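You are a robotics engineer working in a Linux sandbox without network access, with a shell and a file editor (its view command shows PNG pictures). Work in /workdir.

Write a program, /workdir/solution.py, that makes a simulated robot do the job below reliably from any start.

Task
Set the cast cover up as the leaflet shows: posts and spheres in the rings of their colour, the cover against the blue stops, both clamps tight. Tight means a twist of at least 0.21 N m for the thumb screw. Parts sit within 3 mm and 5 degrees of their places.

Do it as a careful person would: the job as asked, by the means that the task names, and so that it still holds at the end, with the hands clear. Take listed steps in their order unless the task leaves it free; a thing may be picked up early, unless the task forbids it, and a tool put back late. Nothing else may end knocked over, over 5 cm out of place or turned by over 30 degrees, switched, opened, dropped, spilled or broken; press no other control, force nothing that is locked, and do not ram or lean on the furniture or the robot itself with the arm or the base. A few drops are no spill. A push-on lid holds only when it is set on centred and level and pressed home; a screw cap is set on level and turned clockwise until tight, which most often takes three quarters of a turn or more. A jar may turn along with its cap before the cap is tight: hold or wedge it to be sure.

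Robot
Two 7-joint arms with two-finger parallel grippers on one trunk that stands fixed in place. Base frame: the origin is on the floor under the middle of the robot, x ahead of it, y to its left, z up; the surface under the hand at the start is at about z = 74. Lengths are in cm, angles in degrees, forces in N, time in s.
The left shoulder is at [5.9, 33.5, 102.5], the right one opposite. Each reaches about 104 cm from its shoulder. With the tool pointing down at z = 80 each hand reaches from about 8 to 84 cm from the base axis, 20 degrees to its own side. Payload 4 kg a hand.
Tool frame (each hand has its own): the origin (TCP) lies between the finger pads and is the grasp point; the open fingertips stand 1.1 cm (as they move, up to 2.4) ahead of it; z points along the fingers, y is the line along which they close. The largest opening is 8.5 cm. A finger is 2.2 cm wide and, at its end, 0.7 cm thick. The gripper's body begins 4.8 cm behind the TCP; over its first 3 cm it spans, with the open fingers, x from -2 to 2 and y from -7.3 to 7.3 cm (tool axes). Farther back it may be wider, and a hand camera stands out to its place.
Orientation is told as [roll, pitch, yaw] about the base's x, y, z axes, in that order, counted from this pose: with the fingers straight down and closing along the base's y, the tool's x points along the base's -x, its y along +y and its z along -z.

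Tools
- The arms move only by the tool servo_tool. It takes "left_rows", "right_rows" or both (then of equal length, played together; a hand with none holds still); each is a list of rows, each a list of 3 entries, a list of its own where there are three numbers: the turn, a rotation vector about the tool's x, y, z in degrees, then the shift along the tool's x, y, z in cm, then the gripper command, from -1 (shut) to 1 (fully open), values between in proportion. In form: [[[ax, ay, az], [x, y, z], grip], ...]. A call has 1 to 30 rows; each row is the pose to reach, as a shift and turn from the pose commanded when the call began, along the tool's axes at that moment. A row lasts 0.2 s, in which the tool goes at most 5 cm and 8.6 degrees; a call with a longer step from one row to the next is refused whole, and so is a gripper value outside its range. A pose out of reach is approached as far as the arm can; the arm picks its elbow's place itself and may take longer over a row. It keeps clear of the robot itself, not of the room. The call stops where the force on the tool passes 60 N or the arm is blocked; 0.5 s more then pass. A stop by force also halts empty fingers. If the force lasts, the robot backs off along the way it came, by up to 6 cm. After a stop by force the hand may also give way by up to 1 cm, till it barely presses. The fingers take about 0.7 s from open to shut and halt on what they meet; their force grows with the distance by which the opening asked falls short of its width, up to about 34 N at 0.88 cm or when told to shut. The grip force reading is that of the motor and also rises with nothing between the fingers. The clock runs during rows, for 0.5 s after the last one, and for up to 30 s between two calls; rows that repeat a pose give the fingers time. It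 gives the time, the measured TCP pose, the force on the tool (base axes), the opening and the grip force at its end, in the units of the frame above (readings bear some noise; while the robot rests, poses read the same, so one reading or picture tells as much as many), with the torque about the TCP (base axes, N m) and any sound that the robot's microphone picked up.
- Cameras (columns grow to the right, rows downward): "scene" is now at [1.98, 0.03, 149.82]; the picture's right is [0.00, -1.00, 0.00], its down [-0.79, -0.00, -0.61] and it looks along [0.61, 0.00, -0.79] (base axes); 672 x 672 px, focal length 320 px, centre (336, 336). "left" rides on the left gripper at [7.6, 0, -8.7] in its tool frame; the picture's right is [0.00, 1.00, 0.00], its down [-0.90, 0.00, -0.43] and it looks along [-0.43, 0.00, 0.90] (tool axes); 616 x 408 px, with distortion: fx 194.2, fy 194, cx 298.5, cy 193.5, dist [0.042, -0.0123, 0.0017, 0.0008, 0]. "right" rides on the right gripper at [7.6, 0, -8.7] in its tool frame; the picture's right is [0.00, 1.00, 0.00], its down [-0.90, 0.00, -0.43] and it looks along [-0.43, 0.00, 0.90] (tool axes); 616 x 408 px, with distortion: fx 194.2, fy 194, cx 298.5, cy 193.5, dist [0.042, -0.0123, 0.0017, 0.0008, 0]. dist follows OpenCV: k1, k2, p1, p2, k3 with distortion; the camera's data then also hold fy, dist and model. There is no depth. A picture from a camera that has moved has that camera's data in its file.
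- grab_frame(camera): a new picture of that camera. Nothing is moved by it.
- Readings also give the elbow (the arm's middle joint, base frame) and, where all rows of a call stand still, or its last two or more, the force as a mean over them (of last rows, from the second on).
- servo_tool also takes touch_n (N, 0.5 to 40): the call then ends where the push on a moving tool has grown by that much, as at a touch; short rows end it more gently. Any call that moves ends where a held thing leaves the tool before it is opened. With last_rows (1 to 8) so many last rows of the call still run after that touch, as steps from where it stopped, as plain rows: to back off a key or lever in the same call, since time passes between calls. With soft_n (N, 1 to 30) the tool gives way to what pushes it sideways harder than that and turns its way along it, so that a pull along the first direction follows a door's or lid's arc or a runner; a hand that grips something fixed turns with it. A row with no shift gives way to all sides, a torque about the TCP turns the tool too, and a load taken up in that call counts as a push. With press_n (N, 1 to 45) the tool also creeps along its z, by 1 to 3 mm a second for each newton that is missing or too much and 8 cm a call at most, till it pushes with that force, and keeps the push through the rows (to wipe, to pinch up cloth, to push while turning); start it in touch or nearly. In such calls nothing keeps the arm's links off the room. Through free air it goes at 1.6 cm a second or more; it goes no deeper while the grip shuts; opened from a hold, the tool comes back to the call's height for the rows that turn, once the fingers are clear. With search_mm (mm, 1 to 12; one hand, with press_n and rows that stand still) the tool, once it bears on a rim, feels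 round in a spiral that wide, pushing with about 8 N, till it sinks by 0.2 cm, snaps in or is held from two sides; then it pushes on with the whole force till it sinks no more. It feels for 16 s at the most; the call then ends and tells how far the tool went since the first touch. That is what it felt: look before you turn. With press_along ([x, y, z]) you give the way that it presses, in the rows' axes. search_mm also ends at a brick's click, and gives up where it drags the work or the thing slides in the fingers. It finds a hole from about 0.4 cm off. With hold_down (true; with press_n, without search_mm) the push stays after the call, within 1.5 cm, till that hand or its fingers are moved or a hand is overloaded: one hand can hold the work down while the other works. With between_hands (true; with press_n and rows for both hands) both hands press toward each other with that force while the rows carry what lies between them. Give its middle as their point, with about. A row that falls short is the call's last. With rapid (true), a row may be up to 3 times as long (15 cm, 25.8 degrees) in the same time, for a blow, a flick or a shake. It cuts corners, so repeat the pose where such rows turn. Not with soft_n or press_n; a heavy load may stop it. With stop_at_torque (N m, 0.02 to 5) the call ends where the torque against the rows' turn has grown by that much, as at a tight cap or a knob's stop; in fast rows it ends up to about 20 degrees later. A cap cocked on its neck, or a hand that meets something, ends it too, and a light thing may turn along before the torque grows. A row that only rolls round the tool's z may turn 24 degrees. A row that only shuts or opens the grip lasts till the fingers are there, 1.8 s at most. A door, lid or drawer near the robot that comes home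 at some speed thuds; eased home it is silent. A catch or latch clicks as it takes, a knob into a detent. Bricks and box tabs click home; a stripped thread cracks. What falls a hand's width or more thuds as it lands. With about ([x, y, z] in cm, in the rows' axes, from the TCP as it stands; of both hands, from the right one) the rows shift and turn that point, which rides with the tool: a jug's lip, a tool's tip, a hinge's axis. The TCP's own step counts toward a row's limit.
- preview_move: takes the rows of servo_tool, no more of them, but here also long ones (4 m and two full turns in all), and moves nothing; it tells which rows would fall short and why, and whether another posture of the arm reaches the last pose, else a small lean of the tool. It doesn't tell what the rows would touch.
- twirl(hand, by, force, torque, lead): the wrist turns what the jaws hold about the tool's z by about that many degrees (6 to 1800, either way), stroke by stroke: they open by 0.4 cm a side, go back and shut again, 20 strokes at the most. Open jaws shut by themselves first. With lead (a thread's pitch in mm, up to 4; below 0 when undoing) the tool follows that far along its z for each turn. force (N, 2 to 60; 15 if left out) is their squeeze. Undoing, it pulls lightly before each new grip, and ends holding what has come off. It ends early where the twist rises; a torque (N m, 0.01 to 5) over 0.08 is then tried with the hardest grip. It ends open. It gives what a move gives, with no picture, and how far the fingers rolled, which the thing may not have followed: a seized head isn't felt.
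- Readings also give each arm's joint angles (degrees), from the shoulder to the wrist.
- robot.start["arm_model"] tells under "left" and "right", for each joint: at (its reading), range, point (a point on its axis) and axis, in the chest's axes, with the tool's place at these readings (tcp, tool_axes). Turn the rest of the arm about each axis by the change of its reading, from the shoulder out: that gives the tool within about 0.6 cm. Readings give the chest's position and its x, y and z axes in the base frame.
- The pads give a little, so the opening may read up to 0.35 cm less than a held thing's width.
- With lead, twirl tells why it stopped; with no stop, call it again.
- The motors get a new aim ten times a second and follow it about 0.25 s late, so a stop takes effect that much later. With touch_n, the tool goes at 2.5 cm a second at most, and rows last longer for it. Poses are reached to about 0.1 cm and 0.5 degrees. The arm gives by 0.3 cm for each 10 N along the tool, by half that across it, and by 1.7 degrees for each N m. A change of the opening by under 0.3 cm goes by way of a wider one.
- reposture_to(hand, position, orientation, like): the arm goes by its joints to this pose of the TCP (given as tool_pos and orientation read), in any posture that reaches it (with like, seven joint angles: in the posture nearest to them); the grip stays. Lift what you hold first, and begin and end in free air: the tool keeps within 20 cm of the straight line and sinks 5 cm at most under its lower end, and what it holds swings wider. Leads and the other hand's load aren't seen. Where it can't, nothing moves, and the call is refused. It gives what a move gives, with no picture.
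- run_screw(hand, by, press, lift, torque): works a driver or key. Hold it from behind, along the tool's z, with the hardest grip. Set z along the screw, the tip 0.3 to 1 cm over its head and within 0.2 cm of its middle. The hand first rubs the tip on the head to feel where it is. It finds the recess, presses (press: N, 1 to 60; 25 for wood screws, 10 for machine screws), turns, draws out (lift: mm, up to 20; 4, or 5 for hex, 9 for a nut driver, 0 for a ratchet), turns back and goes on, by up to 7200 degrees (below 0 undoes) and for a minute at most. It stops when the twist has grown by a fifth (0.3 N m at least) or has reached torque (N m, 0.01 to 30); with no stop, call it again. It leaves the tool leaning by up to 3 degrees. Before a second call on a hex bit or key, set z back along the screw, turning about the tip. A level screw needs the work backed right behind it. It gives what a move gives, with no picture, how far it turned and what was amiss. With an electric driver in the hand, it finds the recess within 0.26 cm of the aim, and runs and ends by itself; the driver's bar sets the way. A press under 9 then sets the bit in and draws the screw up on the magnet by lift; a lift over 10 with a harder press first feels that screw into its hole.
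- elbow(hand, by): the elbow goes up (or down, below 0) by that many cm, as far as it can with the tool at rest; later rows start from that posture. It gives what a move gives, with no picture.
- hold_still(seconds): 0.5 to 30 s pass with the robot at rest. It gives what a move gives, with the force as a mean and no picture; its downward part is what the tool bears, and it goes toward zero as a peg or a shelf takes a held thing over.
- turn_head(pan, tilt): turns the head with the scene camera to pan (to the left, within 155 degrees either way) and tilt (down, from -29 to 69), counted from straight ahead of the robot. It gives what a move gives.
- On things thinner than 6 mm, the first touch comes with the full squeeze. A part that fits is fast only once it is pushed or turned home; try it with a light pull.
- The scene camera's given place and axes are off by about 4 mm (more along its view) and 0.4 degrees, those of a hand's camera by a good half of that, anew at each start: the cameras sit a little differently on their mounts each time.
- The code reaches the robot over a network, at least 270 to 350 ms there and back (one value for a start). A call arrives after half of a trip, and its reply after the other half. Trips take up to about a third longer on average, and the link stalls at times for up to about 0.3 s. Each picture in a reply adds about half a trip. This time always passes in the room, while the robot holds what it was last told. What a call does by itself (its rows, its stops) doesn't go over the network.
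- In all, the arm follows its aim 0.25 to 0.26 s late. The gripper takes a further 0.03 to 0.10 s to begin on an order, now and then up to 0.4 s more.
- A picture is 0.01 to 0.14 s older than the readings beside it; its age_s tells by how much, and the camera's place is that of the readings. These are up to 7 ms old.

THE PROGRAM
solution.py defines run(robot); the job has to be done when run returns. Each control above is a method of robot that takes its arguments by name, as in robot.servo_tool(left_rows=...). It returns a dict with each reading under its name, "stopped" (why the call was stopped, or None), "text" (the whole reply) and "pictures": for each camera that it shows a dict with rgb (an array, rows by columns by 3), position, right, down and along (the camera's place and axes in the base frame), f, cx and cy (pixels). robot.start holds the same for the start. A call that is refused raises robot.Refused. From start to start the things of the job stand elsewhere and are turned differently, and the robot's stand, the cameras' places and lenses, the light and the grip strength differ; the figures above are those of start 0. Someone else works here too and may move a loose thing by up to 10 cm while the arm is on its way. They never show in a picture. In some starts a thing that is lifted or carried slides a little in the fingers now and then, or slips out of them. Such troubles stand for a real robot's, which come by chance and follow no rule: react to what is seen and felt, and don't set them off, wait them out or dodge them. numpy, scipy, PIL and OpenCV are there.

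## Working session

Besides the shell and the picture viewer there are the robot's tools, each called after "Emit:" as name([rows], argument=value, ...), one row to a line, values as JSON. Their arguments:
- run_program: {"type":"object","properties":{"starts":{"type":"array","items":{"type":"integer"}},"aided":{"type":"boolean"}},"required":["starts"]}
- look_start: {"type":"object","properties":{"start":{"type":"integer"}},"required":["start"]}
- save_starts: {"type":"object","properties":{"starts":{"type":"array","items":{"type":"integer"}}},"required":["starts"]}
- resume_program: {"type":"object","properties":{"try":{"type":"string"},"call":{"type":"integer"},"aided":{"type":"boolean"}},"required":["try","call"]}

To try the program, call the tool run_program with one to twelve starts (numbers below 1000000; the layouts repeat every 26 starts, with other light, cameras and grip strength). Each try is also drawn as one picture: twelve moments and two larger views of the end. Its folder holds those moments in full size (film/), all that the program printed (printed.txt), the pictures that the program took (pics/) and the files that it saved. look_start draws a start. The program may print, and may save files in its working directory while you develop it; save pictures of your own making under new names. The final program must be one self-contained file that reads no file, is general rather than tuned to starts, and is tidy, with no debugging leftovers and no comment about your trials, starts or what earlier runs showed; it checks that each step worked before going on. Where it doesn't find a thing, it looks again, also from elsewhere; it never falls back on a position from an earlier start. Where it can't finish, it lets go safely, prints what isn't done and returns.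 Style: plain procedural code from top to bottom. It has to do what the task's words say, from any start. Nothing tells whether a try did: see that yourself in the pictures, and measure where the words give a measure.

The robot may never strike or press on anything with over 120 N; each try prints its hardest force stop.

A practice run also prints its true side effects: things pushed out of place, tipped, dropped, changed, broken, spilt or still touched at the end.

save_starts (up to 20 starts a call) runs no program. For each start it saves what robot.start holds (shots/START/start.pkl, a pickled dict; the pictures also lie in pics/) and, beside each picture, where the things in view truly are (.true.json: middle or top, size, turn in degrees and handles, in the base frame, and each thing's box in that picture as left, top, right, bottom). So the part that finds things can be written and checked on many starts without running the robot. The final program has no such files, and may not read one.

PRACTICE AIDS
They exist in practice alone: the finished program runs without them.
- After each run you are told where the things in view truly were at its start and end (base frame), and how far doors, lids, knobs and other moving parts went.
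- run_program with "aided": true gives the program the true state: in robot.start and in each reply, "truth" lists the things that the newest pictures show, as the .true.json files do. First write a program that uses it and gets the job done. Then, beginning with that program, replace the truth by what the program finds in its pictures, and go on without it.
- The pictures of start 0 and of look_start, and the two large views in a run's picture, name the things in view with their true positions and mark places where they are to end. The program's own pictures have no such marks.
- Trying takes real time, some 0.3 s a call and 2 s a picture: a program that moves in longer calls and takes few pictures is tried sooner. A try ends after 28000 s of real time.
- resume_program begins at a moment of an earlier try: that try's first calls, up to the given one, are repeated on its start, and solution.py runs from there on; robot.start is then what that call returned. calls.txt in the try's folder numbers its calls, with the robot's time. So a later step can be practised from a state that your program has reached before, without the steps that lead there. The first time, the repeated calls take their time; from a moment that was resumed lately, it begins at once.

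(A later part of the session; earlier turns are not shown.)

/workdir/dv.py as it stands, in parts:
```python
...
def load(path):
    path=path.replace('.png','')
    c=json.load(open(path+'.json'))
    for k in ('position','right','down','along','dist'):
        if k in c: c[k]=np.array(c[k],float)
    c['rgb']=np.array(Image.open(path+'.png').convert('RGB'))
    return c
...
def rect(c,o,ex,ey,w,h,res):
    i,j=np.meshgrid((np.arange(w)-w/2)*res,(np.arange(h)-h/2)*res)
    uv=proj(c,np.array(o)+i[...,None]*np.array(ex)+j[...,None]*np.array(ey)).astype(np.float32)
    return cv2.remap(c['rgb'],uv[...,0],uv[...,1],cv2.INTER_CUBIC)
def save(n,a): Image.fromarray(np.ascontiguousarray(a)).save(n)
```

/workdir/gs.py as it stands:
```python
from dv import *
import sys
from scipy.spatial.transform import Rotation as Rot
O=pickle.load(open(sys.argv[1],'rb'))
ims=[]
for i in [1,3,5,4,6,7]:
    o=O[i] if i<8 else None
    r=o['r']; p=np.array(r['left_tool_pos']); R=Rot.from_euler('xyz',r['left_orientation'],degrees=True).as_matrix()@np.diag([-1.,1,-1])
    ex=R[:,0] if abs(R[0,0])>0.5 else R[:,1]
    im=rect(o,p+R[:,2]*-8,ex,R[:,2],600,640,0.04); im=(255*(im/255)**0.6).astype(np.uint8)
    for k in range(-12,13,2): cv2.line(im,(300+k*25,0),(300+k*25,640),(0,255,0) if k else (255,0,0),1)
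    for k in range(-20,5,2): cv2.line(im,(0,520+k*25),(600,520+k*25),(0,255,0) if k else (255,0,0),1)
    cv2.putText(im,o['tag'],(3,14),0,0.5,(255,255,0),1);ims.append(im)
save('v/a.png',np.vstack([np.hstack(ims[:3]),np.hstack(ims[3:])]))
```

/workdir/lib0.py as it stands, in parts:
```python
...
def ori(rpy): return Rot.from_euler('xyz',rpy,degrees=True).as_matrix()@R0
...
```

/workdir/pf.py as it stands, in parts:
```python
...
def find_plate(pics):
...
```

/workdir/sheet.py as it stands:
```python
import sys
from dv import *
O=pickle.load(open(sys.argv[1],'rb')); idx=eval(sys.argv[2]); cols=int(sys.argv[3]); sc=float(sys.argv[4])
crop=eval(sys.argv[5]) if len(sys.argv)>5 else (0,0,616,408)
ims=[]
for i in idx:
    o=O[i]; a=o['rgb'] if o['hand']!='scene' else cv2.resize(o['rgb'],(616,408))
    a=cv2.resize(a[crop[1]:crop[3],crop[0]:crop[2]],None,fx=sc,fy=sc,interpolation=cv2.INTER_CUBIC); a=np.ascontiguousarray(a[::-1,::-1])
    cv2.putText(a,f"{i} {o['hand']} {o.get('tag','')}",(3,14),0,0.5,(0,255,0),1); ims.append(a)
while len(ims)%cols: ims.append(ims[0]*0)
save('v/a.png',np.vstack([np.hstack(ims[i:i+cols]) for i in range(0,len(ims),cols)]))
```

View /workdir/v/a.png

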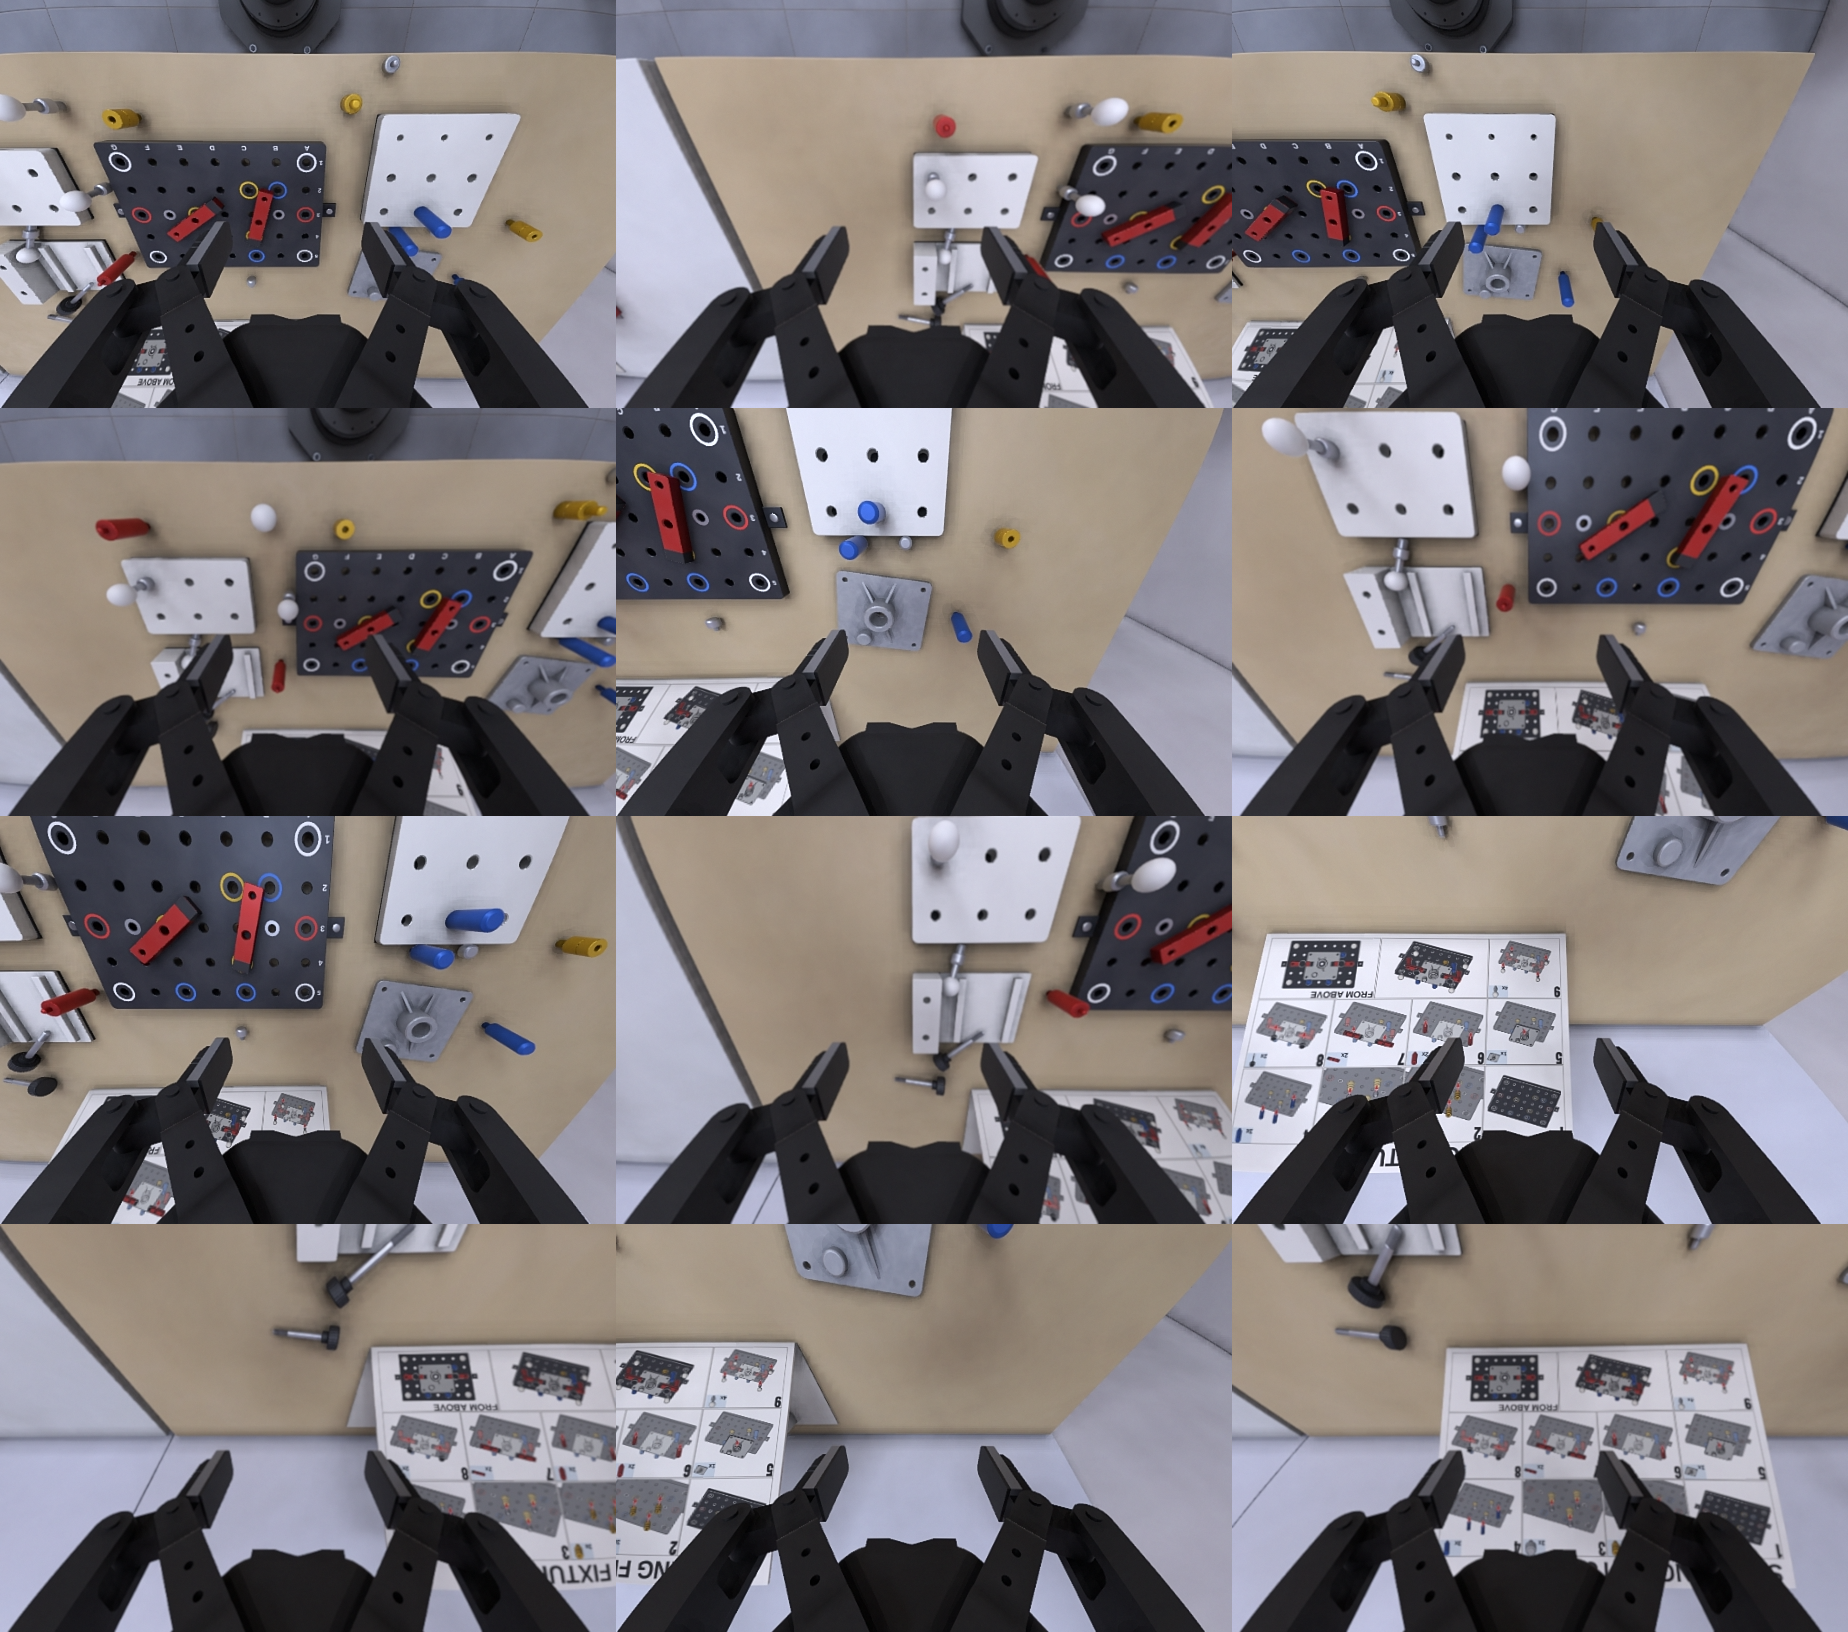

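```bash
cd /workdir; cat > k1.py <<'E'
import pickle,numpy as np
from lib0 import ori
np.set_printoptions(suppress=True,linewidth=200,precision=1)
U=lambda v:v/np.linalg.norm(v)
def one(r,h):
    s=1 if h=='left' else -1
    p=np.array(r[h+'_tool_pos']);R=ori(r[h+'_orientation']);S=np.array(r['chest position'])+[5.9,33.5*s,0];W=p-30.95*R[:,2];E=np.array(r[h+'_elbow'])
    n=U(W-S);up=U(np.array([0,0,1])-n*n[2]);out=np.cross(up,n)*s
    sw=np.degrees(np.arctan2((E-S)@out,(E-S)@up))
    f=U(W-E);j6=np.degrees(np.arccos(f@R[:,2]));j7=np.degrees(np.arctan2(-f@R[:,1],f@R[:,0]))
    print(h[0],p,np.array(r[h+'_orientation']),'d %.0f sw %.0f j6 %.0f j7 %.0f'%(np.linalg.norm(W-S),sw,j6,j7),np.array(r[h+'_joint angles']))
for s in (0,3):
    O=pickle.load(open(f'runs/006_start{s}/survey.pkl','rb'))
    for o in O:
        if 'r' in o: one(o['r'],o['hand'])
for o in pickle.load(open('runs/008_start1/out.pkl','rb')): one(o['r'],o['hand'])
for s in range(0,26,2):
    r=pickle.load(open(f'shots/{s}/start.pkl','rb')); one(r,'left');one(r,'right'); print(r['chest position'],r['chest axes'][0])
E
python3 k1.py
```

```text
l [44.4  6.8 91.2] [0. 0. 0.] d 51 sw 28 j6 63 j7 119 [  6.1  36.5 -45.   93.4  28.4  62.2 120.9]
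r [ 44.1 -40.1  91.2] [0. 0. 0.] d 44 sw 25 j6 57 j7 -162 [-47.2  29.4 -51.8 107.9  27.6  56.3 163.1]
l [44.5 29.2 91.5] [0. 0. 0.] d 44 sw 24 j6 57 j7 148 [-30.1  28.2 -50.  107.8  25.9  56.  148.6]
r [ 44.5 -18.   91.3] [0. 0. 0.] d 46 sw 27 j6 59 j7 -131 [-12.5  31.6 -49.6 103.2  28.   58.4 131.9]
l [58.6 28.7 91.5] [0.  0.1 0. ] d 57 sw 31 j6 70 j7 151 [-19.2  43.6 -44.4  79.5  31.   69.4 151.9]
r [ 58.3 -18.1  91.1] [0.  0.1 0. ] d 58 sw 33 j6 72 j7 -140 [ -7.1  46.  -44.8  76.   32.4  71.  140.8]
l [58.5  7.  91.2] [0. 0. 0.] d 62 sw 33 j6 76 j7 133 [  7.8  50.  -41.3  65.3  31.6  75.3 133.9]
r [ 58.6 -40.   91.2] [0. 0. 0.] d 57 sw 33 j6 70 j7 -162 [-32.2  44.7 -46.3  79.2  32.8  69.9 163.1]
l [74.7  7.  95.6] [  0.1 -25.1   0.1] d 65 sw 28 j6 62 j7 133 [ 11.5  51.4 -34.2  55.6  44.7  61.1 134. ]
r [ 74.7 -40.1  95.3] [  0.1 -24.8  -0.1] d 60 sw 35 j6 52 j7 -160 [-29.   47.3 -45.   70.5  40.3  51.  161.6]
l [74.6 28.9 95.3] [  0.1 -25.2   0.1] d 59 sw 29 j6 50 j7 149 [-15.4  44.8 -39.   72.2  40.9  49.7 149.7]
r [ 74.5 -17.7  95.5] [  0.1 -24.8  -0.1] d 62 sw 30 j6 56 j7 -138 [ -2.5  47.  -38.   66.8  44.1  54.9 139.5]
r [54.6 -2.2 84.3] [-0.2 -0.2 29.8] d 59 sw 37 j6 67 j7 -150 [ 10.8  54.9 -45.4  73.5  39.5  67.1 151.2]
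l [55.1 -6.  84.3] [  0.3  -0.1 -29.8] d 64 sw 45 j6 77 j7 147 [ 19.5  62.5 -50.8  58.6  45.4  76.3 147.3]
l [44.8  2.1 91.2] [0. 0. 0.] d 54 sw 16 j6 62 j7 127 [ 22.7  35.  -25.6  87.4  16.4  61.4 127.9]
r [ 44.8 -44.9  91.4] [0. 0. 0.] d 45 sw -26 j6 58 j7 136 [  20.6   28.7   54.3  107.1  -27.4   58.3 -134.7]
l [44.6 24.1 91.3] [-0.1  0.   0. ] d 44 sw 12 j6 53 j7 153 [ -6.9  23.4 -26.5 106.9  12.7  52.6 154.4]
r [ 44.7 -23.   91.2] [-0.1  0.   0. ] d 45 sw -26 j6 57 j7 167 [  53.3   28.4   55.2  108.4  -27.5   57.6 -166. ]
l [58.7 24.1 91.3] [0.  0.1 0. ] d 57 sw 16 j6 66 j7 158 [ -3.3  39.1 -22.8  78.7  15.5  65.3 158.6]
r [ 58.7 -22.9  91.3] [0.  0.1 0. ] d 57 sw -34 j6 71 j7 166 [  37.3   43.7   49.5   80.1  -33.7   71.5 -165.1]
l [58.7  2.1 91.2] [0.  0.  0.1] d 65 sw 19 j6 75 j7 138 [ 20.7  49.3 -22.4  58.5  17.4  75.1 139.5]
r [ 58.7 -44.9  91.3] [0. 0. 0.] d 58 sw -33 j6 71 j7 144 [  12.9   43.7   48.2   79.3  -33.    71.4 -142.2]
l [74.8  2.1 95.3] [  0.  -24.7   0.2] d 68 sw 16 j6 62 j7 138 [ 23.1  52.6 -16.1  47.7  28.9  61.4 139.5]
r [ 74.7 -44.8  95.2] [ -0.1 -25.    0.1] d 61 sw -31 j6 53 j7 140 [   9.3   45.1   43.1   71.3  -46.5   54.4 -139.9]
l [74.6 24.2 95.4] [ -0.1 -24.9   0.2] d 60 sw 15 j6 47 j7 154 [ -1.4  41.6 -20.   70.8  24.8  46.7 155.3]
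r [ 74.7 -22.8  95.2] [ -0.1 -25.1   0.1] d 60 sw -35 j6 51 j7 164 [  34.8   46.6   50.    72.2  -42.2   52.2 -162.8]
r [54.7 -7.1 84.3] [-0.1  0.1 29.7] d 57 sw -30 j6 62 j7 155 [  49.8   48.6   40.8   81.2  -33.3   62.7 -153.6]
l [ 54.6 -10.7  84.2] [ -0.1   0.1 -30.1] d 67 sw 39 j6 78 j7 150 [ 27.6  63.7 -43.   49.6  38.7  77.7 150.3]
r [45.1 -5.  92. ] [-157.9   89.9  112.1] d 41 sw 89 j6 24 j7 -106 [-48.3 100.  -76.6 113.5  -4.1  24.  110.4]
r [45. -5. 92.] [-154.8   89.9  115.2] d 41 sw 88 j6 24 j7 -107 [-48.4 100.  -76.5 113.6  -4.1  23.9 110.4]
r [45. -5. 92.] [-153.9   89.9  116.1] d 41 sw 88 j6 24 j7 -107 [-48.4 100.  -76.5 113.6  -4.1  23.9 110.4]
r [45. -5. 92.] [-155.9   89.9  114.1] d 41 sw 88 j6 24 j7 -107 [-48.4 100.  -76.5 113.6  -4.1  23.9 110.4]
r [45. -5. 92.] [-155.7   89.9  114.3] d 41 sw 88 j6 24 j7 -107 [-48.3 100.  -76.5 113.6  -4.1  23.9 110.4]
r [45. -5. 92.] [-156.1   89.9  113.9] d 41 sw 88 j6 24 j7 -108 [-48.3 100.1 -76.5 113.5  -4.1  23.9 110.4]
r [45. -5. 92.] [-154.9   89.9  115.1] d 41 sw 88 j6 24 j7 -108 [-48.3 100.1 -76.5 113.5  -4.1  23.9 110.4]
r [45. -5. 92.] [-156.3   89.9  113.7] d 41 sw 88 j6 24 j7 -108 [-48.3 100.1 -76.5 113.5  -4.1  23.9 110.4]
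l [61.  36.  83.8] [ 0.2 -0.1  0. ] d 56 sw 20 j6 59 j7 165 [-17.7  47.3 -26.8  80.3  23.3  57.8 165.8]
l [55.1 30.2 84.1] [-0.1 -0.1 90.1] d 51 sw 5 j6 49 j7 81 [-0.5 37.7 -5.8 93.9  4.9 48.5 82.6]
l [70.1 41.5 83.9] [0.2 0.  0. ] d 66 sw 25 j6 73 j7 173 [-18.2  59.7 -28.8  52.8  26.1  72.7 174.5]
l [65.9 45.5 84. ] [ 0.  -0.1 89.9] d 62 sw 10 j6 65 j7 95 [-17.1  52.2 -11.4  64.1  10.   64.6  95.8]
l [30.6 15.8 81.9] [0.2 0.1 0.1] d 32 sw 16 j6 31 j7 110 [  9.4  27.6 -33.3 130.3  30.8  29.9 112.9]
l [38.2 24.8 82.1] [-0.1  0.   0. ] d 35 sw 18 j6 34 j7 133 [-11.1  29.9 -33.6 124.9  30.   33.1 135.3]
r [ 37.7 -34.8  84.1] [ 0.  -0.1  0.2] d 34 sw 53 j6 61 j7 -119 [-53.   49.6 -78.8 125.5  59.5  60.1 120.1]
r [ 31.  -16.2  83.9] [ 0.1 -0.1  0.2] d 33 sw 43 j6 51 j7 -86 [-14.6  41.8 -71.4 128.5  54.7  50.9  87.5]
r [66.  -5.  80.9] [ 0.1 -0.1  0.2] d 67 sw 57 j6 82 j7 -131 [  7.5  71.8 -59.8  48.8  56.3  81.1 131.6]
r [ 44.  -11.   81.1] [ 0.1 -0.1  0.2] d 45 sw 49 j6 61 j7 -99 [ -7.2  54.6 -63.6 104.9  57.6  60.  100. ]
r [57.2 -7.9 81. ] [ 0.1 -0.1  0.2] d 58 sw 54 j6 73 j7 -117 [ -1.5  64.5 -62.   76.   56.9  72.  117.5]
r [ 65.8 -27.   83.9] [ 0.1 -0.1  0.2] d 61 sw 57 j6 80 j7 -142 [-19.3  65.4 -64.2  66.4  56.6  78.6 142.2]
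l [50.7 19.6 99.7] [0. 0. 0.] d 55 sw 28 j6 76 j7 141 [-13.   31.7 -48.6  84.2  24.1  75.  142.4]
r [ 47.9 -25.7 100.9] [0. 0. 0.] d 52 sw 27 j6 74 j7 -147 [-26.3  26.9 -54.2  90.7  22.5  74.  148.7]
[-0.0, -0.01, 102.47] [1.0, 0.0, 0.0]
l [ 50.9  18.9 102. ] [0. 0. 0.] d 56 sw 19 j6 77 j7 148 [ -5.   27.6 -35.6  80.7  16.1  76.8 148.9]
r [ 50.  -21.2 101.6] [ 0.   0.  -0.1] d 55 sw 31 j6 78 j7 -141 [-18.7  31.6 -55.6  83.8  26.2  78.3 141.8]
[0.01, -0.01, 102.5] [1.0, -0.0004, 0.0]
l [ 44.8  10.4 104.4] [0. 0. 0.] d 56 sw 15 j6 79 j7 138 [  8.5  23.  -32.4  81.8  12.3  78.8 138.8]
r [ 56.6 -41.2  99.3] [0. 0. 0.] d 58 sw -43 j6 84 j7 142 [  24.9   41.3   66.2   77.4  -37.4   84.4 -141.1]
[0.01, 0.01, 102.49] [1.0, -0.0004, 0.0]
l [51.6 35.5 99.5] [0. 0. 0.] d 54 sw -24 j6 73 j7 -158 [  28.4   27.4   48.9   88.8  -21.2   73.4 -156.7]
r [ 37.4  -4.3 104. ] [ 0.   0.  -0.1] d 54 sw 3 j6 76 j7 -135 [ 38.2  16.9  -5.6  87.6   1.7  75.6 136.1]
[-0.01, -0.0, 102.5] [1.0, -0.0004, 0.0]
l [50.2 20.6 98.6] [0. 0. 0.] d 54 sw 24 j6 72 j7 144 [-11.6  29.4 -42.4  87.1  20.5  71.4 146.3]
r [ 50.6 -19.9 102. ] [ 0.   0.  -0.1] d 56 sw 30 j6 80 j7 -141 [-15.7  31.9 -53.7  81.6  25.7  79.4 141.4]
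[-0.01, 0.01, 102.48] [1.0, -0.0004, 0.0]
l [ 45.1   9.3 108.3] [0. 0. 0.] d 59 sw 11 j6 85 j7 140 [ 17.1  21.5 -21.6  74.5   7.8  85.4 142.1]
r [ 51.  -35.1 103. ] [ 0.  -0.1  0. ] d 55 sw -33 j6 81 j7 153 [  37.4   29.4   64.6   86.   -26.7   81.4 -151.7]
[-0.0, 0.01, 102.48] [1.0, -0.0004, 0.0]
l [49.1 23.4 99.5] [0. 0. 0.] d 52 sw 47 j6 82 j7 131 [-29.2  39.8 -74.   89.2  38.6  80.5 132.2]
r [ 44.1 -12.9 104.5] [ 0.1  0.  -0.1] d 54 sw 16 j6 78 j7 -139 [  2.3  21.1 -36.5  85.1  12.6  77.9 140.4]
[0.01, -0.0, 102.49] [1.0, -0.0004, 0.0]
l [51.7 16.8 98.6] [0. 0. 0.] d 56 sw 16 j6 72 j7 147 [  1.9  29.6 -28.2  82.2  14.2  71.7 148.6]
r [ 47.4 -26.6 100. ] [0. 0. 0.] d 51 sw 26 j6 72 j7 -148 [-28.3  26.7 -54.7  92.9  22.6  72.3 149.4]
[-0.0, 0.0, 102.47] [1.0, 0.0, 0.0]
l [ 46.5  28.2 106.7] [ 0.  -0.1  0. ] d 54 sw 32 j6 85 j7 148 [-37.3  26.3 -67.8  85.5  24.4  84.3 149.2]
r [ 51.2 -18.3  99.1] [0. 0. 0.] d 55 sw 28 j6 75 j7 -140 [-10.8  33.  -48.   83.3  24.8  74.7 140.9]
[-0.01, -0.0, 102.48] [1.0, 0.0, 0.0]
l [ 50.6  19.7 103. ] [0. 0. 0.] d 56 sw 20 j6 78 j7 148 [ -7.9  27.2 -38.9  80.3  17.   78.4 148.8]
r [ 50.  -21.3 106. ] [ 0.  -0.1 -0.1] d 57 sw 28 j6 85 j7 -145 [-16.7  28.2 -52.   77.9  22.   84.2 145.9]
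[-0.0, -0.02, 102.47] [1.0, -0.0004, 0.0]
l [ 49.   23.5 104.7] [ 0.  -0.1  0. ] d 55 sw 39 j6 86 j7 138 [-27.7  33.3 -69.1  82.4  31.   85.2 139.3]
r [ 48.8 -24.  101.2] [ 0.  -0.1  0. ] d 53 sw 36 j6 79 j7 -140 [-27.3  32.3 -63.7  87.9  29.3  78.  141. ]
[-0.02, 0.01, 102.47] [1.0, 0.0, 0.0]
l [53.6  8.8 99.1] [0. 0. 0.] d 60 sw 19 j6 77 j7 140 [ 11.6  36.1 -28.5  70.5  16.8  77.5 141. ]
r [ 48.2 -35.1 100.8] [ 0.  -0.1  0. ] d 51 sw -30 j6 75 j7 153 [  40.6   26.3   64.8   94.   -24.5   75.4 -151.8]
[0.0, -0.01, 102.48] [1.0, -0.0004, 0.0]
l [ 51.2  36.2 104.3] [ 0.  -0.1 -0.1] d 56 sw -35 j6 83 j7 -151 [  36.2   29.8   66.3   83.6  -27.2   84.1 -150. ]
r [ 52.7 -13.2  99.6] [0.1 0.  0. ] d 58 sw 25 j6 78 j7 -139 [  0.5  34.6 -39.8  75.9  21.8  77.  140. ]
[0.01, -0.01, 102.48] [1.0, -0.0004, 0.0]
```

```bash
cd /workdir; python3 -c "
import pickle,numpy as np
A=pickle.load(open('alls.pkl','rb'));PL=pickle.load(open('PL.pkl','rb'))
print(type(A),type(A[0]))
for s in range(26):
    T=A[s]; T=T if isinstance(T,list) else list(T.values())
    o=[]
    for t in T:
        n=t['name'].split()[-1][:5]
        if t.get('tilt',0)>3 or (n=='butto' and abs(t['centre'][2]-75.0)>0.15) or n=='screw': o.append('%s(%.0f,%.0f,%.1f,t%d)'%(n,t['centre'][0]-PL[s][0],t['centre'][1]-PL[s][1],t['centre'][2],t['tilt']))
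    print(s,'%.0f %.0f'%PL[s][:2],*o)
"
```

```text
<class 'dict'> <class 'list'>
0 52 -4 butto(-19,21,75.0,t180) stand(-15,17,75.9,t180) butto(15,2,74.8,t90) spher(5,-31,75.4,t73)
1 47 6 butto(8,20,74.8,t90) post(10,30,75.0,t90) post(5,27,75.0,t90)
2 47 6 butto(-4,-8,75.7,t0) strap(21,-29,75.6,t87)
3 52 -9 stand(15,13,75.0,t90) post(5,30,75.3,t80) pilla(-15,9,75.0,t90)
4 52 -9
5 42 11 butto(16,13,74.8,t90) butto(5,18,74.8,t90) post(5,21,75.0,t90)
6 57 6 butto(-14,13,74.8,t90) post(5,25,75.0,t90) spher(5,-30,75.9,t63)
7 47 -9 pilla(-13,-18,75.0,t90)
8 62 5 butto(-17,31,75.0,t180) stand(16,-5,75.0,t90)
9 42 6
10 57 -9 post(1,40,75.0,t90) post(5,20,75.0,t90)
11 42 -9 stand(3,16,75.0,t90) butto(-8,8,75.7,t0) stand(-14,16,75.0,t90)
12 47 1
13 47 1 butto(-11,21,76.1,t1) stand(-9,19,75.0,t90)
14 42 -4 butto(6,16,74.8,t90)
15 57 6 stand(-15,23,76.5,t5) stand(-16,-1,75.0,t90)
16 47 6 butto(-6,37,76.1,t11) post(5,19,75.0,t90) spher(5,-37,75.0,t84)
17 42 -4
18 52 1 butto(-10,16,74.8,t90) spher(-5,-18,76.0,t61) spher(3,-25,75.0,t84)
19 42 6
20 52 1 butto(4,17,75.0,t180) post(4,23,75.0,t90) pilla(-14,-4,75.0,t90)
21 42 11 stand(-7,19,75.0,t90) strap(14,-19,75.6,t14)
22 47 1 stand(6,34,75.1,t69) butto(-4,0,75.7,t0) post(-4,16,75.0,t90)
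23 47 -4 strap(8,-20,75.6,t12)
24 57 11 stand(-19,30,75.0,t90) stand(14,7,75.0,t89) post(-6,43,75.0,t90) post(3,30,75.0,t90) spher(-3,-15,75.9,t63) pilla(-8,-18,75.9,t63)
25 52 6 butto(-1,28,76.1,t0)
```

```bash
cd /workdir; python3 -c "
from dv import *
PL=pickle.load(open('PL.pkl','rb'))
out=[]
for s in (3,7,5,10):
    p=pickle.load(open(f'shots/{s}/start.pkl','rb'))['pictures']['scene']
    a=rect(p,[PL[s][0],PL[s][1]+40,0],[0,-1,0],[-1,0,0],440,440,0.6)
    for k in range(-80,170,20):
        x=int(220-(k-40)/0.6); cv2.line(a,(x,0),(x,8),(0,255,0)); cv2.putText(a,str(k),(x-8,20),0,0.35,(0,255,0))
    out.append(np.vstack([a,cv2.resize(p['rgb'],(440,440))]))
save('v/a.png',np.hstack(out))
"; cat runs/008_start1/calls.txt | cut -c1-200 | head -20
```

```text
1 1.1 s servo_tool
2 4.5 s servo_tool
3 7.8 s servo_tool
4 9.0 s servo_tool
5 11.4 s servo_tool
6 11.8 s grab_frame
7 15.7 s servo_tool
8 16.1 s grab_frame
9 17.7 s servo_tool
10 21.4 s servo_tool
11 21.7 s grab_frame
12 25.7 s servo_tool
13 26.1 s grab_frame
14 27.6 s servo_tool
15 31.3 s servo_tool
16 31.7 s grab_frame
17 33.5 s servo_tool
18 34.0 s grab_frame
19 37.8 s servo_tool
20 38.2 s grab_frame
```

View /workdir/v/a.png

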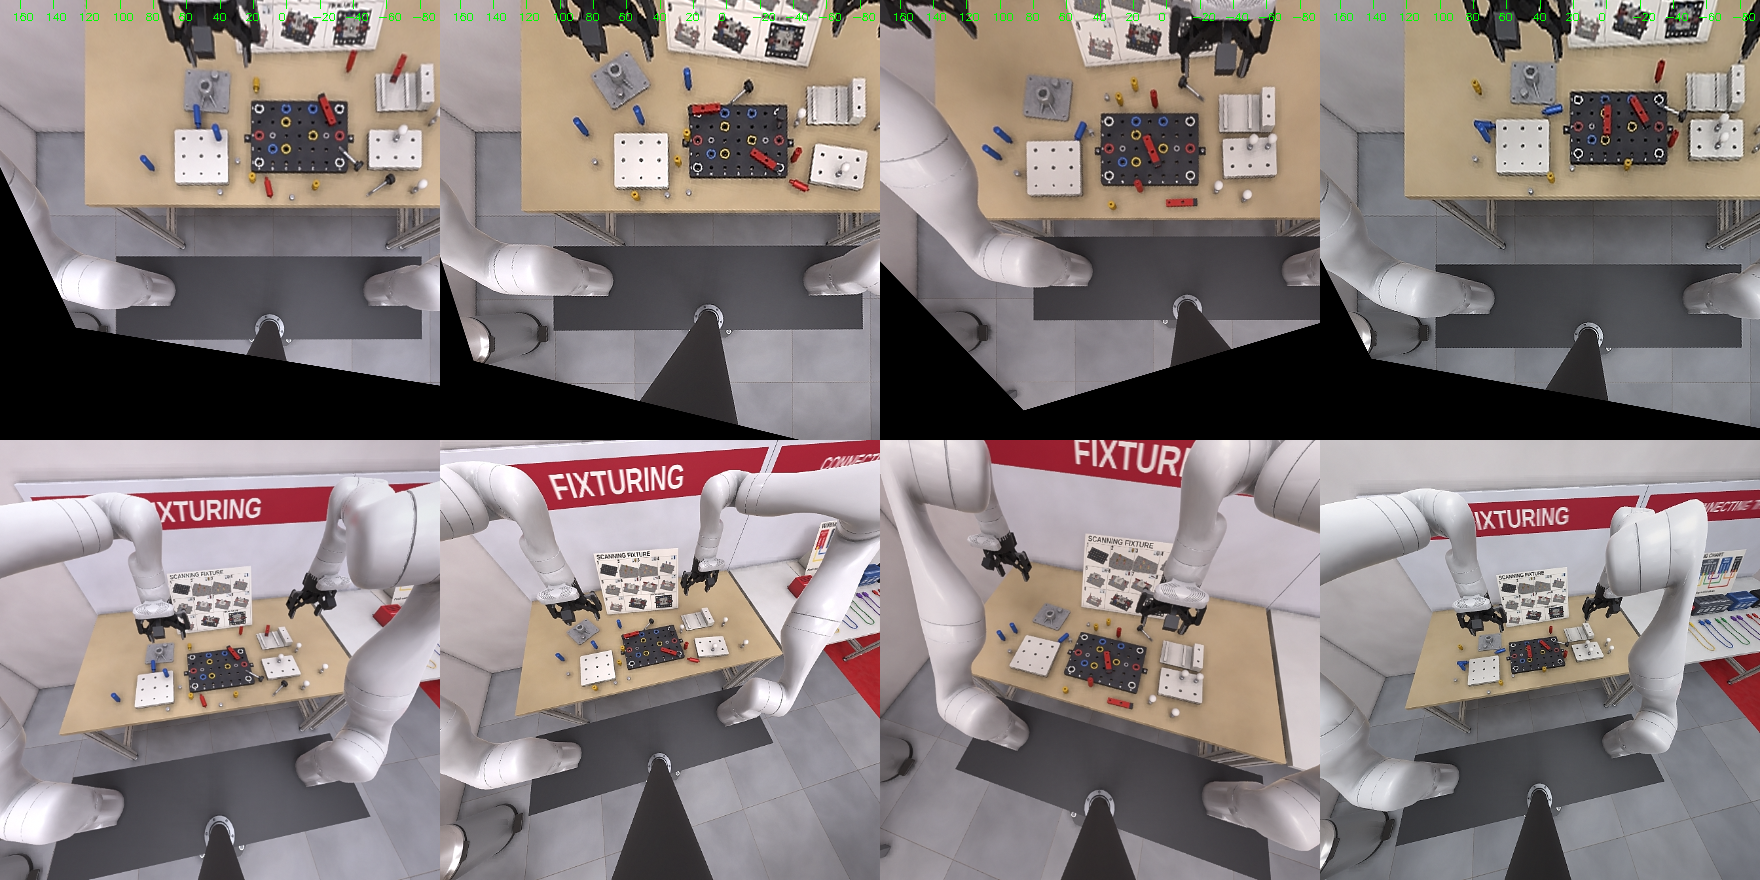

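```bash
cd /workdir; python3 sheet.py runs/008_start1/out.pkl "range(8,20)" 3 1.0 "(0,0,616,330)"
```

```text
(no output)
```

View /workdir/v/a.png

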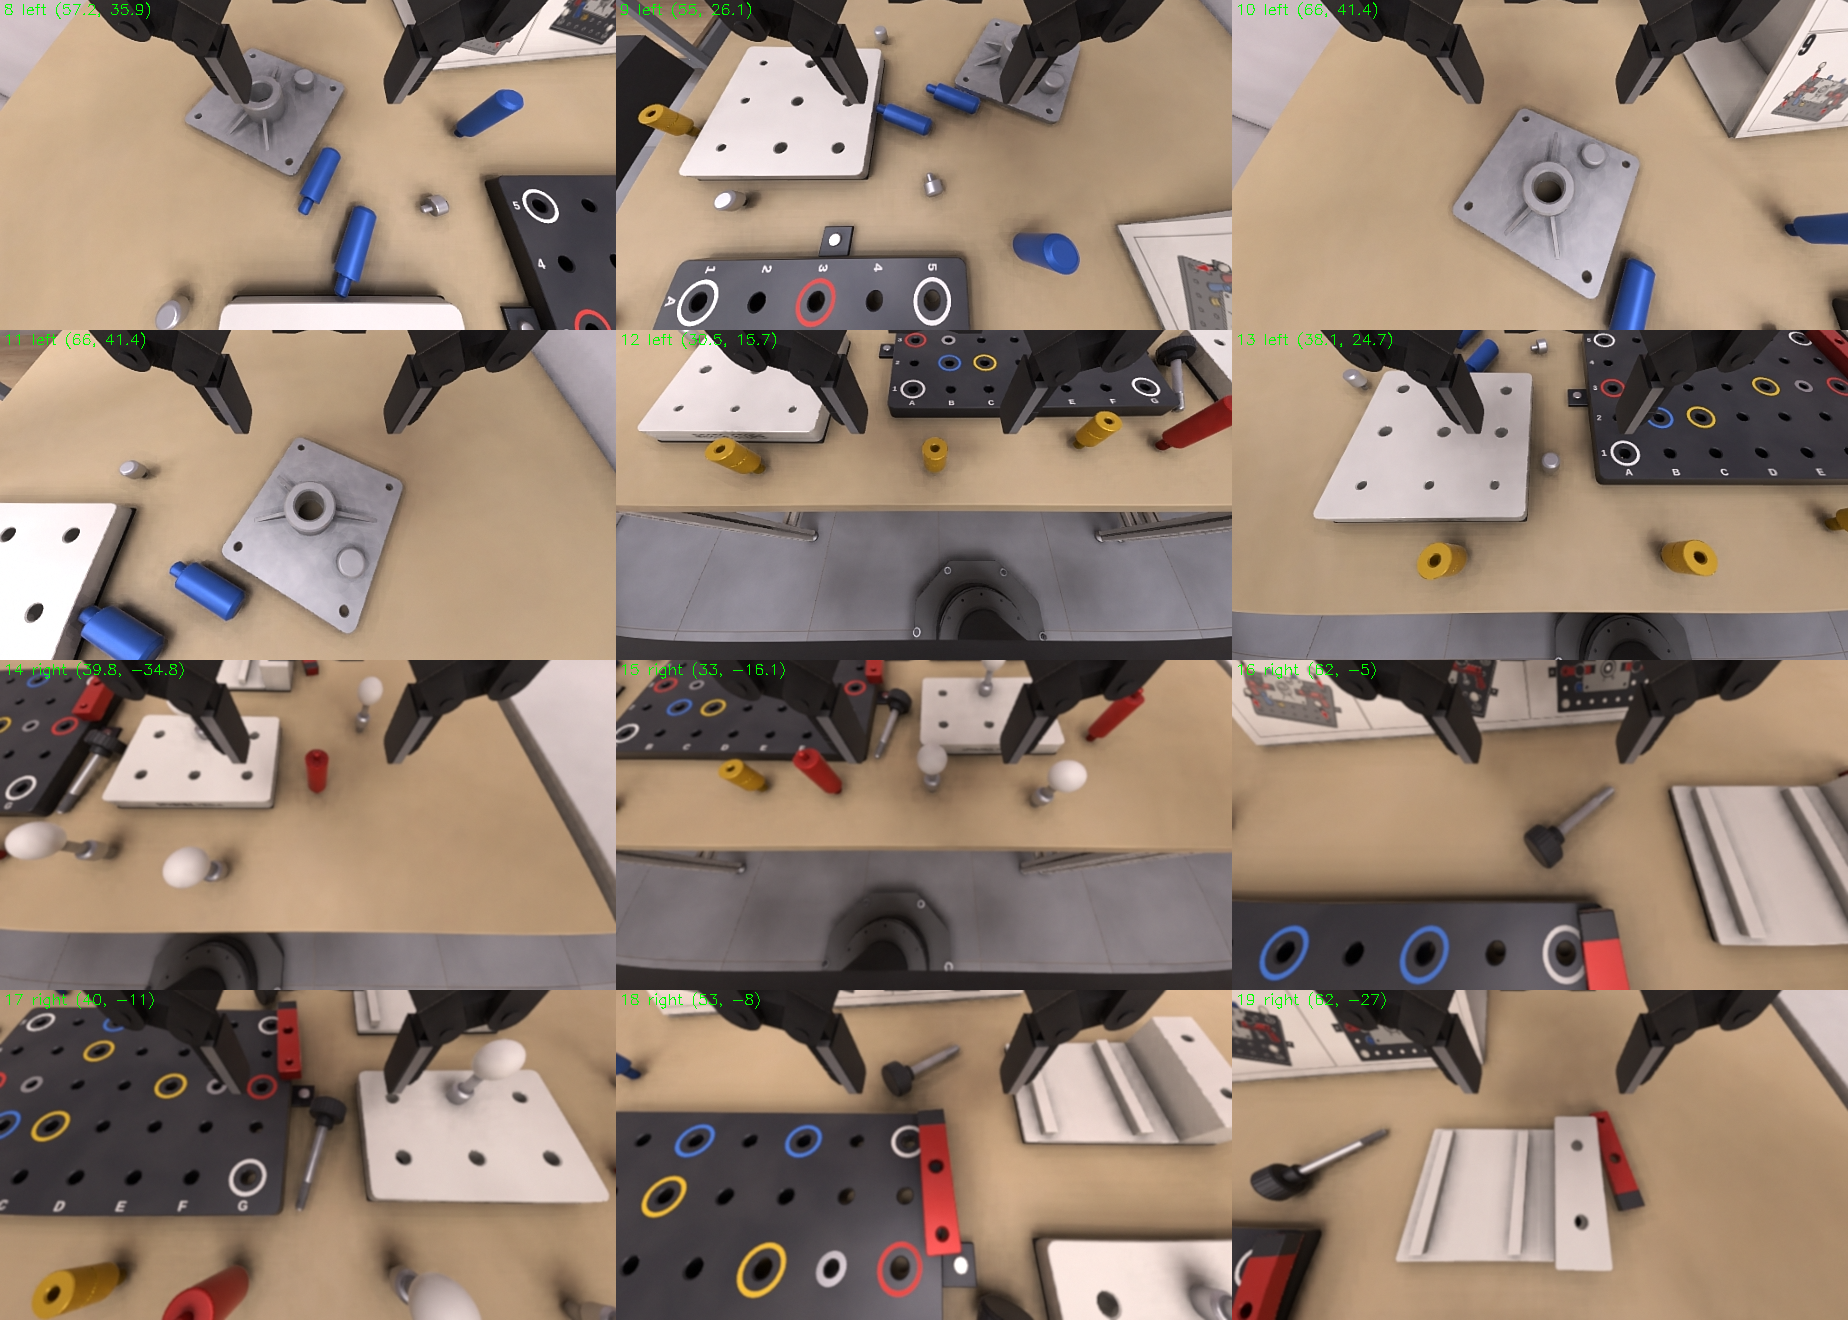

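```bash
mkdir -p /workdir/src /workdir/old && cd /workdir && mv e1.py e3.py e4.py e5.py gs.py gs2.py tab.py k1.py old/ 2>/dev/null; cat > src/a_base.py <<'E'
"""Sets the cast cover up on the fixture plate, step by step as the leaflet shows.

Both hand cameras survey the table and are calibrated on the plate's rings. Every thing is a set
of convex pieces whose outline is fitted to the pictures. Grasps are searched against a height map
of those pieces, a held part is measured by both cameras, and each part is looked at once it is set.
Lengths are in cm and angles in degrees; a pose is a 4 x 4 matrix.
"""
import cv2
import numpy as np
from numpy.linalg import inv, norm
from scipy.optimize import least_squares
from scipy.spatial import ConvexHull
from scipy.spatial.transform import Rotation

HANDS = ('left', 'right')
SIDE = {'left': 1, 'right': -1}
OTHER = {'left': 'right', 'right': 'left'}
X, Y, Z = np.eye(3)
PITCH = 4.0
PLATE_THICKNESS = 1.6
RINGS = {'white': [(2, 3), (2, -3), (-2, 3), (-2, -3)], 'blue': [(-1, 2), (2, 1), (2, -1)],
         'gold': [(-1, 1), (1, 1), (0, -1)], 'red': [(0, 3), (0, -3)]}
CAMERA_IN_TOOL = (7.6, 0, -8.7)
UPPER_ARM, FOREARM, WRIST = 42.1, 31.4, 31.0
FULL_OPENING = 8.5

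S = {}  # what is known during a run: the robot, its last readings, the things and the pictures


# ---------------------------------------------------------------- poses

def unit(v):
    return v / (norm(v, axis=-1, keepdims=True) + 1e-12)


def shift(*p):
    pose = np.eye(4)
    pose[:3, 3] = np.ravel(p)
    return pose


def turn(rotation_vector):
    pose = np.eye(4)
    pose[:3, :3] = cv2.Rodrigues(np.radians(np.asarray(rotation_vector, float)))[0]
    return pose


def turn_of(pose):
    return Rotation.from_matrix(pose[..., :3, :3]).as_rotvec(degrees=True)


def swing(a, b):
    """The smallest rotation vector that takes the direction a to b."""
    axis = np.cross(a, b)
    return unit(axis if norm(axis) > 1e-9 else np.cross(a, X + 0.3 * Y)) * np.degrees(np.arctan2(norm(axis), a @ b))


def apply(pose, points):
    return np.asarray(points, float) @ pose[:3, :3].T + pose[:3, 3]


def pointing_down(yaw, lean=0):
    """A tool orientation; a positive lean points the fingers toward the camera's side."""
    return turn(Z * yaw) @ turn(Y * (180 + lean))
E
cat > src/d_motion.py <<'E'


# ---------------------------------------------------------------- moving

def call(name, **arguments):
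    reply = getattr(S['robot'], name)(**arguments)
    if 'left_tool_pos' in reply:
        S['now'] = reply
    return reply


def tool(hand):
    roll, pitch, yaw = S['now'][hand + '_orientation']
    return shift(S['now'][hand + '_tool_pos']) @ turn(Z * yaw) @ turn(Y * pitch) @ turn(X * roll) @ turn(Y * 180)


def arm_shape(hand, poses):
    """Reach, wrist bend and wrist roll of the arm at these tool poses, with its elbow up and a little out."""
    shoulder = S['shoulder'][hand]
    wrist = poses[..., :3, 3] - WRIST * poses[..., :3, 2]
    reach = norm(wrist - shoulder, axis=-1, keepdims=True)
    line = (wrist - shoulder) / reach
    along = (UPPER_ARM ** 2 - FOREARM ** 2 + reach ** 2) / (2 * reach)
    up = unit(Z - line * line[..., 2:])
    out = 0.9 * up + 0.43 * SIDE[hand] * np.cross(up, line)
    elbow = shoulder + along * line + out * np.sqrt(np.maximum(UPPER_ARM ** 2 - along ** 2, 0))
    f = np.einsum('...i,...ij->...j', unit(wrist - elbow), poses[..., :3, :3])
    return reach[..., 0], np.degrees(np.arccos(np.clip(f[..., 2], -1, 1))), np.degrees(np.arctan2(-f[..., 1], f[..., 0]))


def sweep(hand, start, end, roll_at_start=None):
    """Poses on the line from start to end; the wrist rolls the way round that its joint allows."""
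    lean = swing(start[:3, 2], end[:3, 2])
    rest = turn_of(inv(turn(lean) @ start) @ end)[2]

    def poses(roll):
        path = np.array([turn(lean * s) @ start @ turn(Z * roll * s) for s in np.linspace(0, 1, 25)])
        path[:, :3, 3] = np.linspace(start[:3, 3], end[:3, 3], 25)
        return path

    rolls = np.unwrap(arm_shape(hand, poses(rest))[2], period=360)
    if roll_at_start is not None:
        rolls += 360 * np.round((roll_at_start - rolls[0]) / 360)
    return poses(rest + 360 * np.round(rolls[-1] / 360) * (abs(rolls[-1]) > 190))


def wrist_roll(hand):
    return SIDE[hand] * S['now'][hand + '_joint angles'][6]


def to_rows(base, poses, hand):
    local = inv(base) @ np.asarray(poses)
    grip = float(np.clip(2 * S['opening'][hand] / FULL_OPENING - 1, -1, 1))
    return [[w.tolist(), pose[:3, 3].tolist(), grip] for w, pose in zip(turn_of(local), local)]


def follow(paths, step=4.6, rest=0, **options):
    """Leads one hand or both through their lists of poses, in rows of at most that step."""
    times = {}
    for hand, path in paths.items():
        path = np.array([tool(hand), *path])
        moves = inv(path[:-1]) @ path[1:]
        lengths = np.maximum(norm(moves[:, :3, 3], axis=1) / step, norm(turn_of(moves), axis=1) / 8)
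        times[hand] = path, moves, np.r_[0, np.cumsum(lengths + 1e-9)]
    count = int(np.ceil(max(t[-1] for _, _, t in times.values())))
    stations = {}
    for hand, (path, moves, t) in times.items():
        places = np.interp(np.linspace(0, t[-1], count + 1), t, np.arange(len(t)))
        legs = np.minimum(places.astype(int), len(moves) - 1)
        stations[hand] = [path[i] @ shift(moves[i, :3, 3] * s) @ turn(turn_of(moves[i]) * s)
                          for i, s in zip(legs, places - legs)]
        stations[hand] += stations[hand][-1:] * rest
    first = 0
    while first < count + rest:
        last = min(first + 30, count + rest)
        while any(norm(turn_of(inv(p[first]) @ np.array(p[first:last + 1])), axis=1).max() > 172 for p in stations.values()):
            last -= 1
        reply = call('servo_tool', **{hand + '_rows': to_rows(p[first], p[first + 1:last + 1], hand)
                                      for hand, p in stations.items()}, **options)
        if reply['stopped'] or 'out of reach' in reply['text']:
            break
        first = last
    return reply
E
cat > src/x_survey.py <<'E'

import pickle
def rings_in(image):
    red, green, blue = image.transpose(2, 0, 1)
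    return {'white': image.min(2), 'blue': blue - red, 'gold': green - blue, 'red': red - green}
def snap(hand):
    r=call('grab_frame',camera=hand); p=r['pictures'][hand]; p['hand']=hand; p['truth']=r.get('truth')
    p['r']={k:v for k,v in S['now'].items() if k not in('pictures','truth','arm_model')}; OUT.append(p)
OUT=[]
def run(robot):
    S.update(robot=robot,now=robot.start,opening={h:8.5 for h in HANDS})
    S['shoulder']={h:np.array(robot.start['chest position'])+np.array(robot.start['arm_model'][h]['point'][1]) for h in HANDS}
    pics=robot.start['pictures']
    sc,x,y,yaw=find_plate(list(pics.values()))
    def at(h,px,py,yaw,lean): return shift(x+px,y+SIDE[h]*py,100)@pointing_down(SIDE[h]*yaw,lean)@shift(-np.array(CAMERA_IN_TOOL))
    for h in sorted(HANDS,key=lambda h:-SIDE[h]*robot.start[h+'_tool_pos'][1])[::-1]:
        r=call('reposture_to',hand=h,position=[40,SIDE[h]*30,100],orientation=[0,0,SIDE[h]*60],like=[-20,25,-45,100,20,70,85])
        print(h,r['clock'],r[h+'_joint angles'],r['stopped'])
    L=[(-12,38,60,0),(-12,13,30,0),(2,12,150,0),(13,12,180,15),(13,36,180,15),(2,38,110,0),(0,26,90,35)]
    Rr=[(-12,13,30,0),(-12,38,60,0),(2,38,110,0),(13,36,180,15),(13,12,180,15),(2,12,150,0),(0,26,90,35)]
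    for a,b in zip(L,Rr):
        T={'left':at('left',*a),'right':at('right',*b)}
        r=follow({h:sweep(h,tool(h),T[h],wrist_roll(h)) for h in HANDS},rest=1)
        for h in HANDS:
            e=inv(T[h])@tool(h)
            print(h,r['clock'],e[:3,3].round(2),turn_of(e).round(1),r[h+'_joint angles'],np.round(arm_shape(h,T[h])),r['stopped'],'reach' in r['text'],file=LOG)
            snap(h)
    st={k:v for k,v in robot.start.items()}
    pickle.dump((st,OUT),open('survey.pkl','wb')); open('log.txt','w').write(LOG.getvalue())
import io
LOG=io.StringIO()
E
(cat src/a_base.py src/d_motion.py; sed -n '/^def proj/,/^def ray/p' dv.py | head -n -1; sed -n '/^def find_plate/,/^if __name__/p' pf.py | head -n -1; cat src/x_survey.py) > solution.py; python3 -c "import solution"
```

```text
(no output)
```

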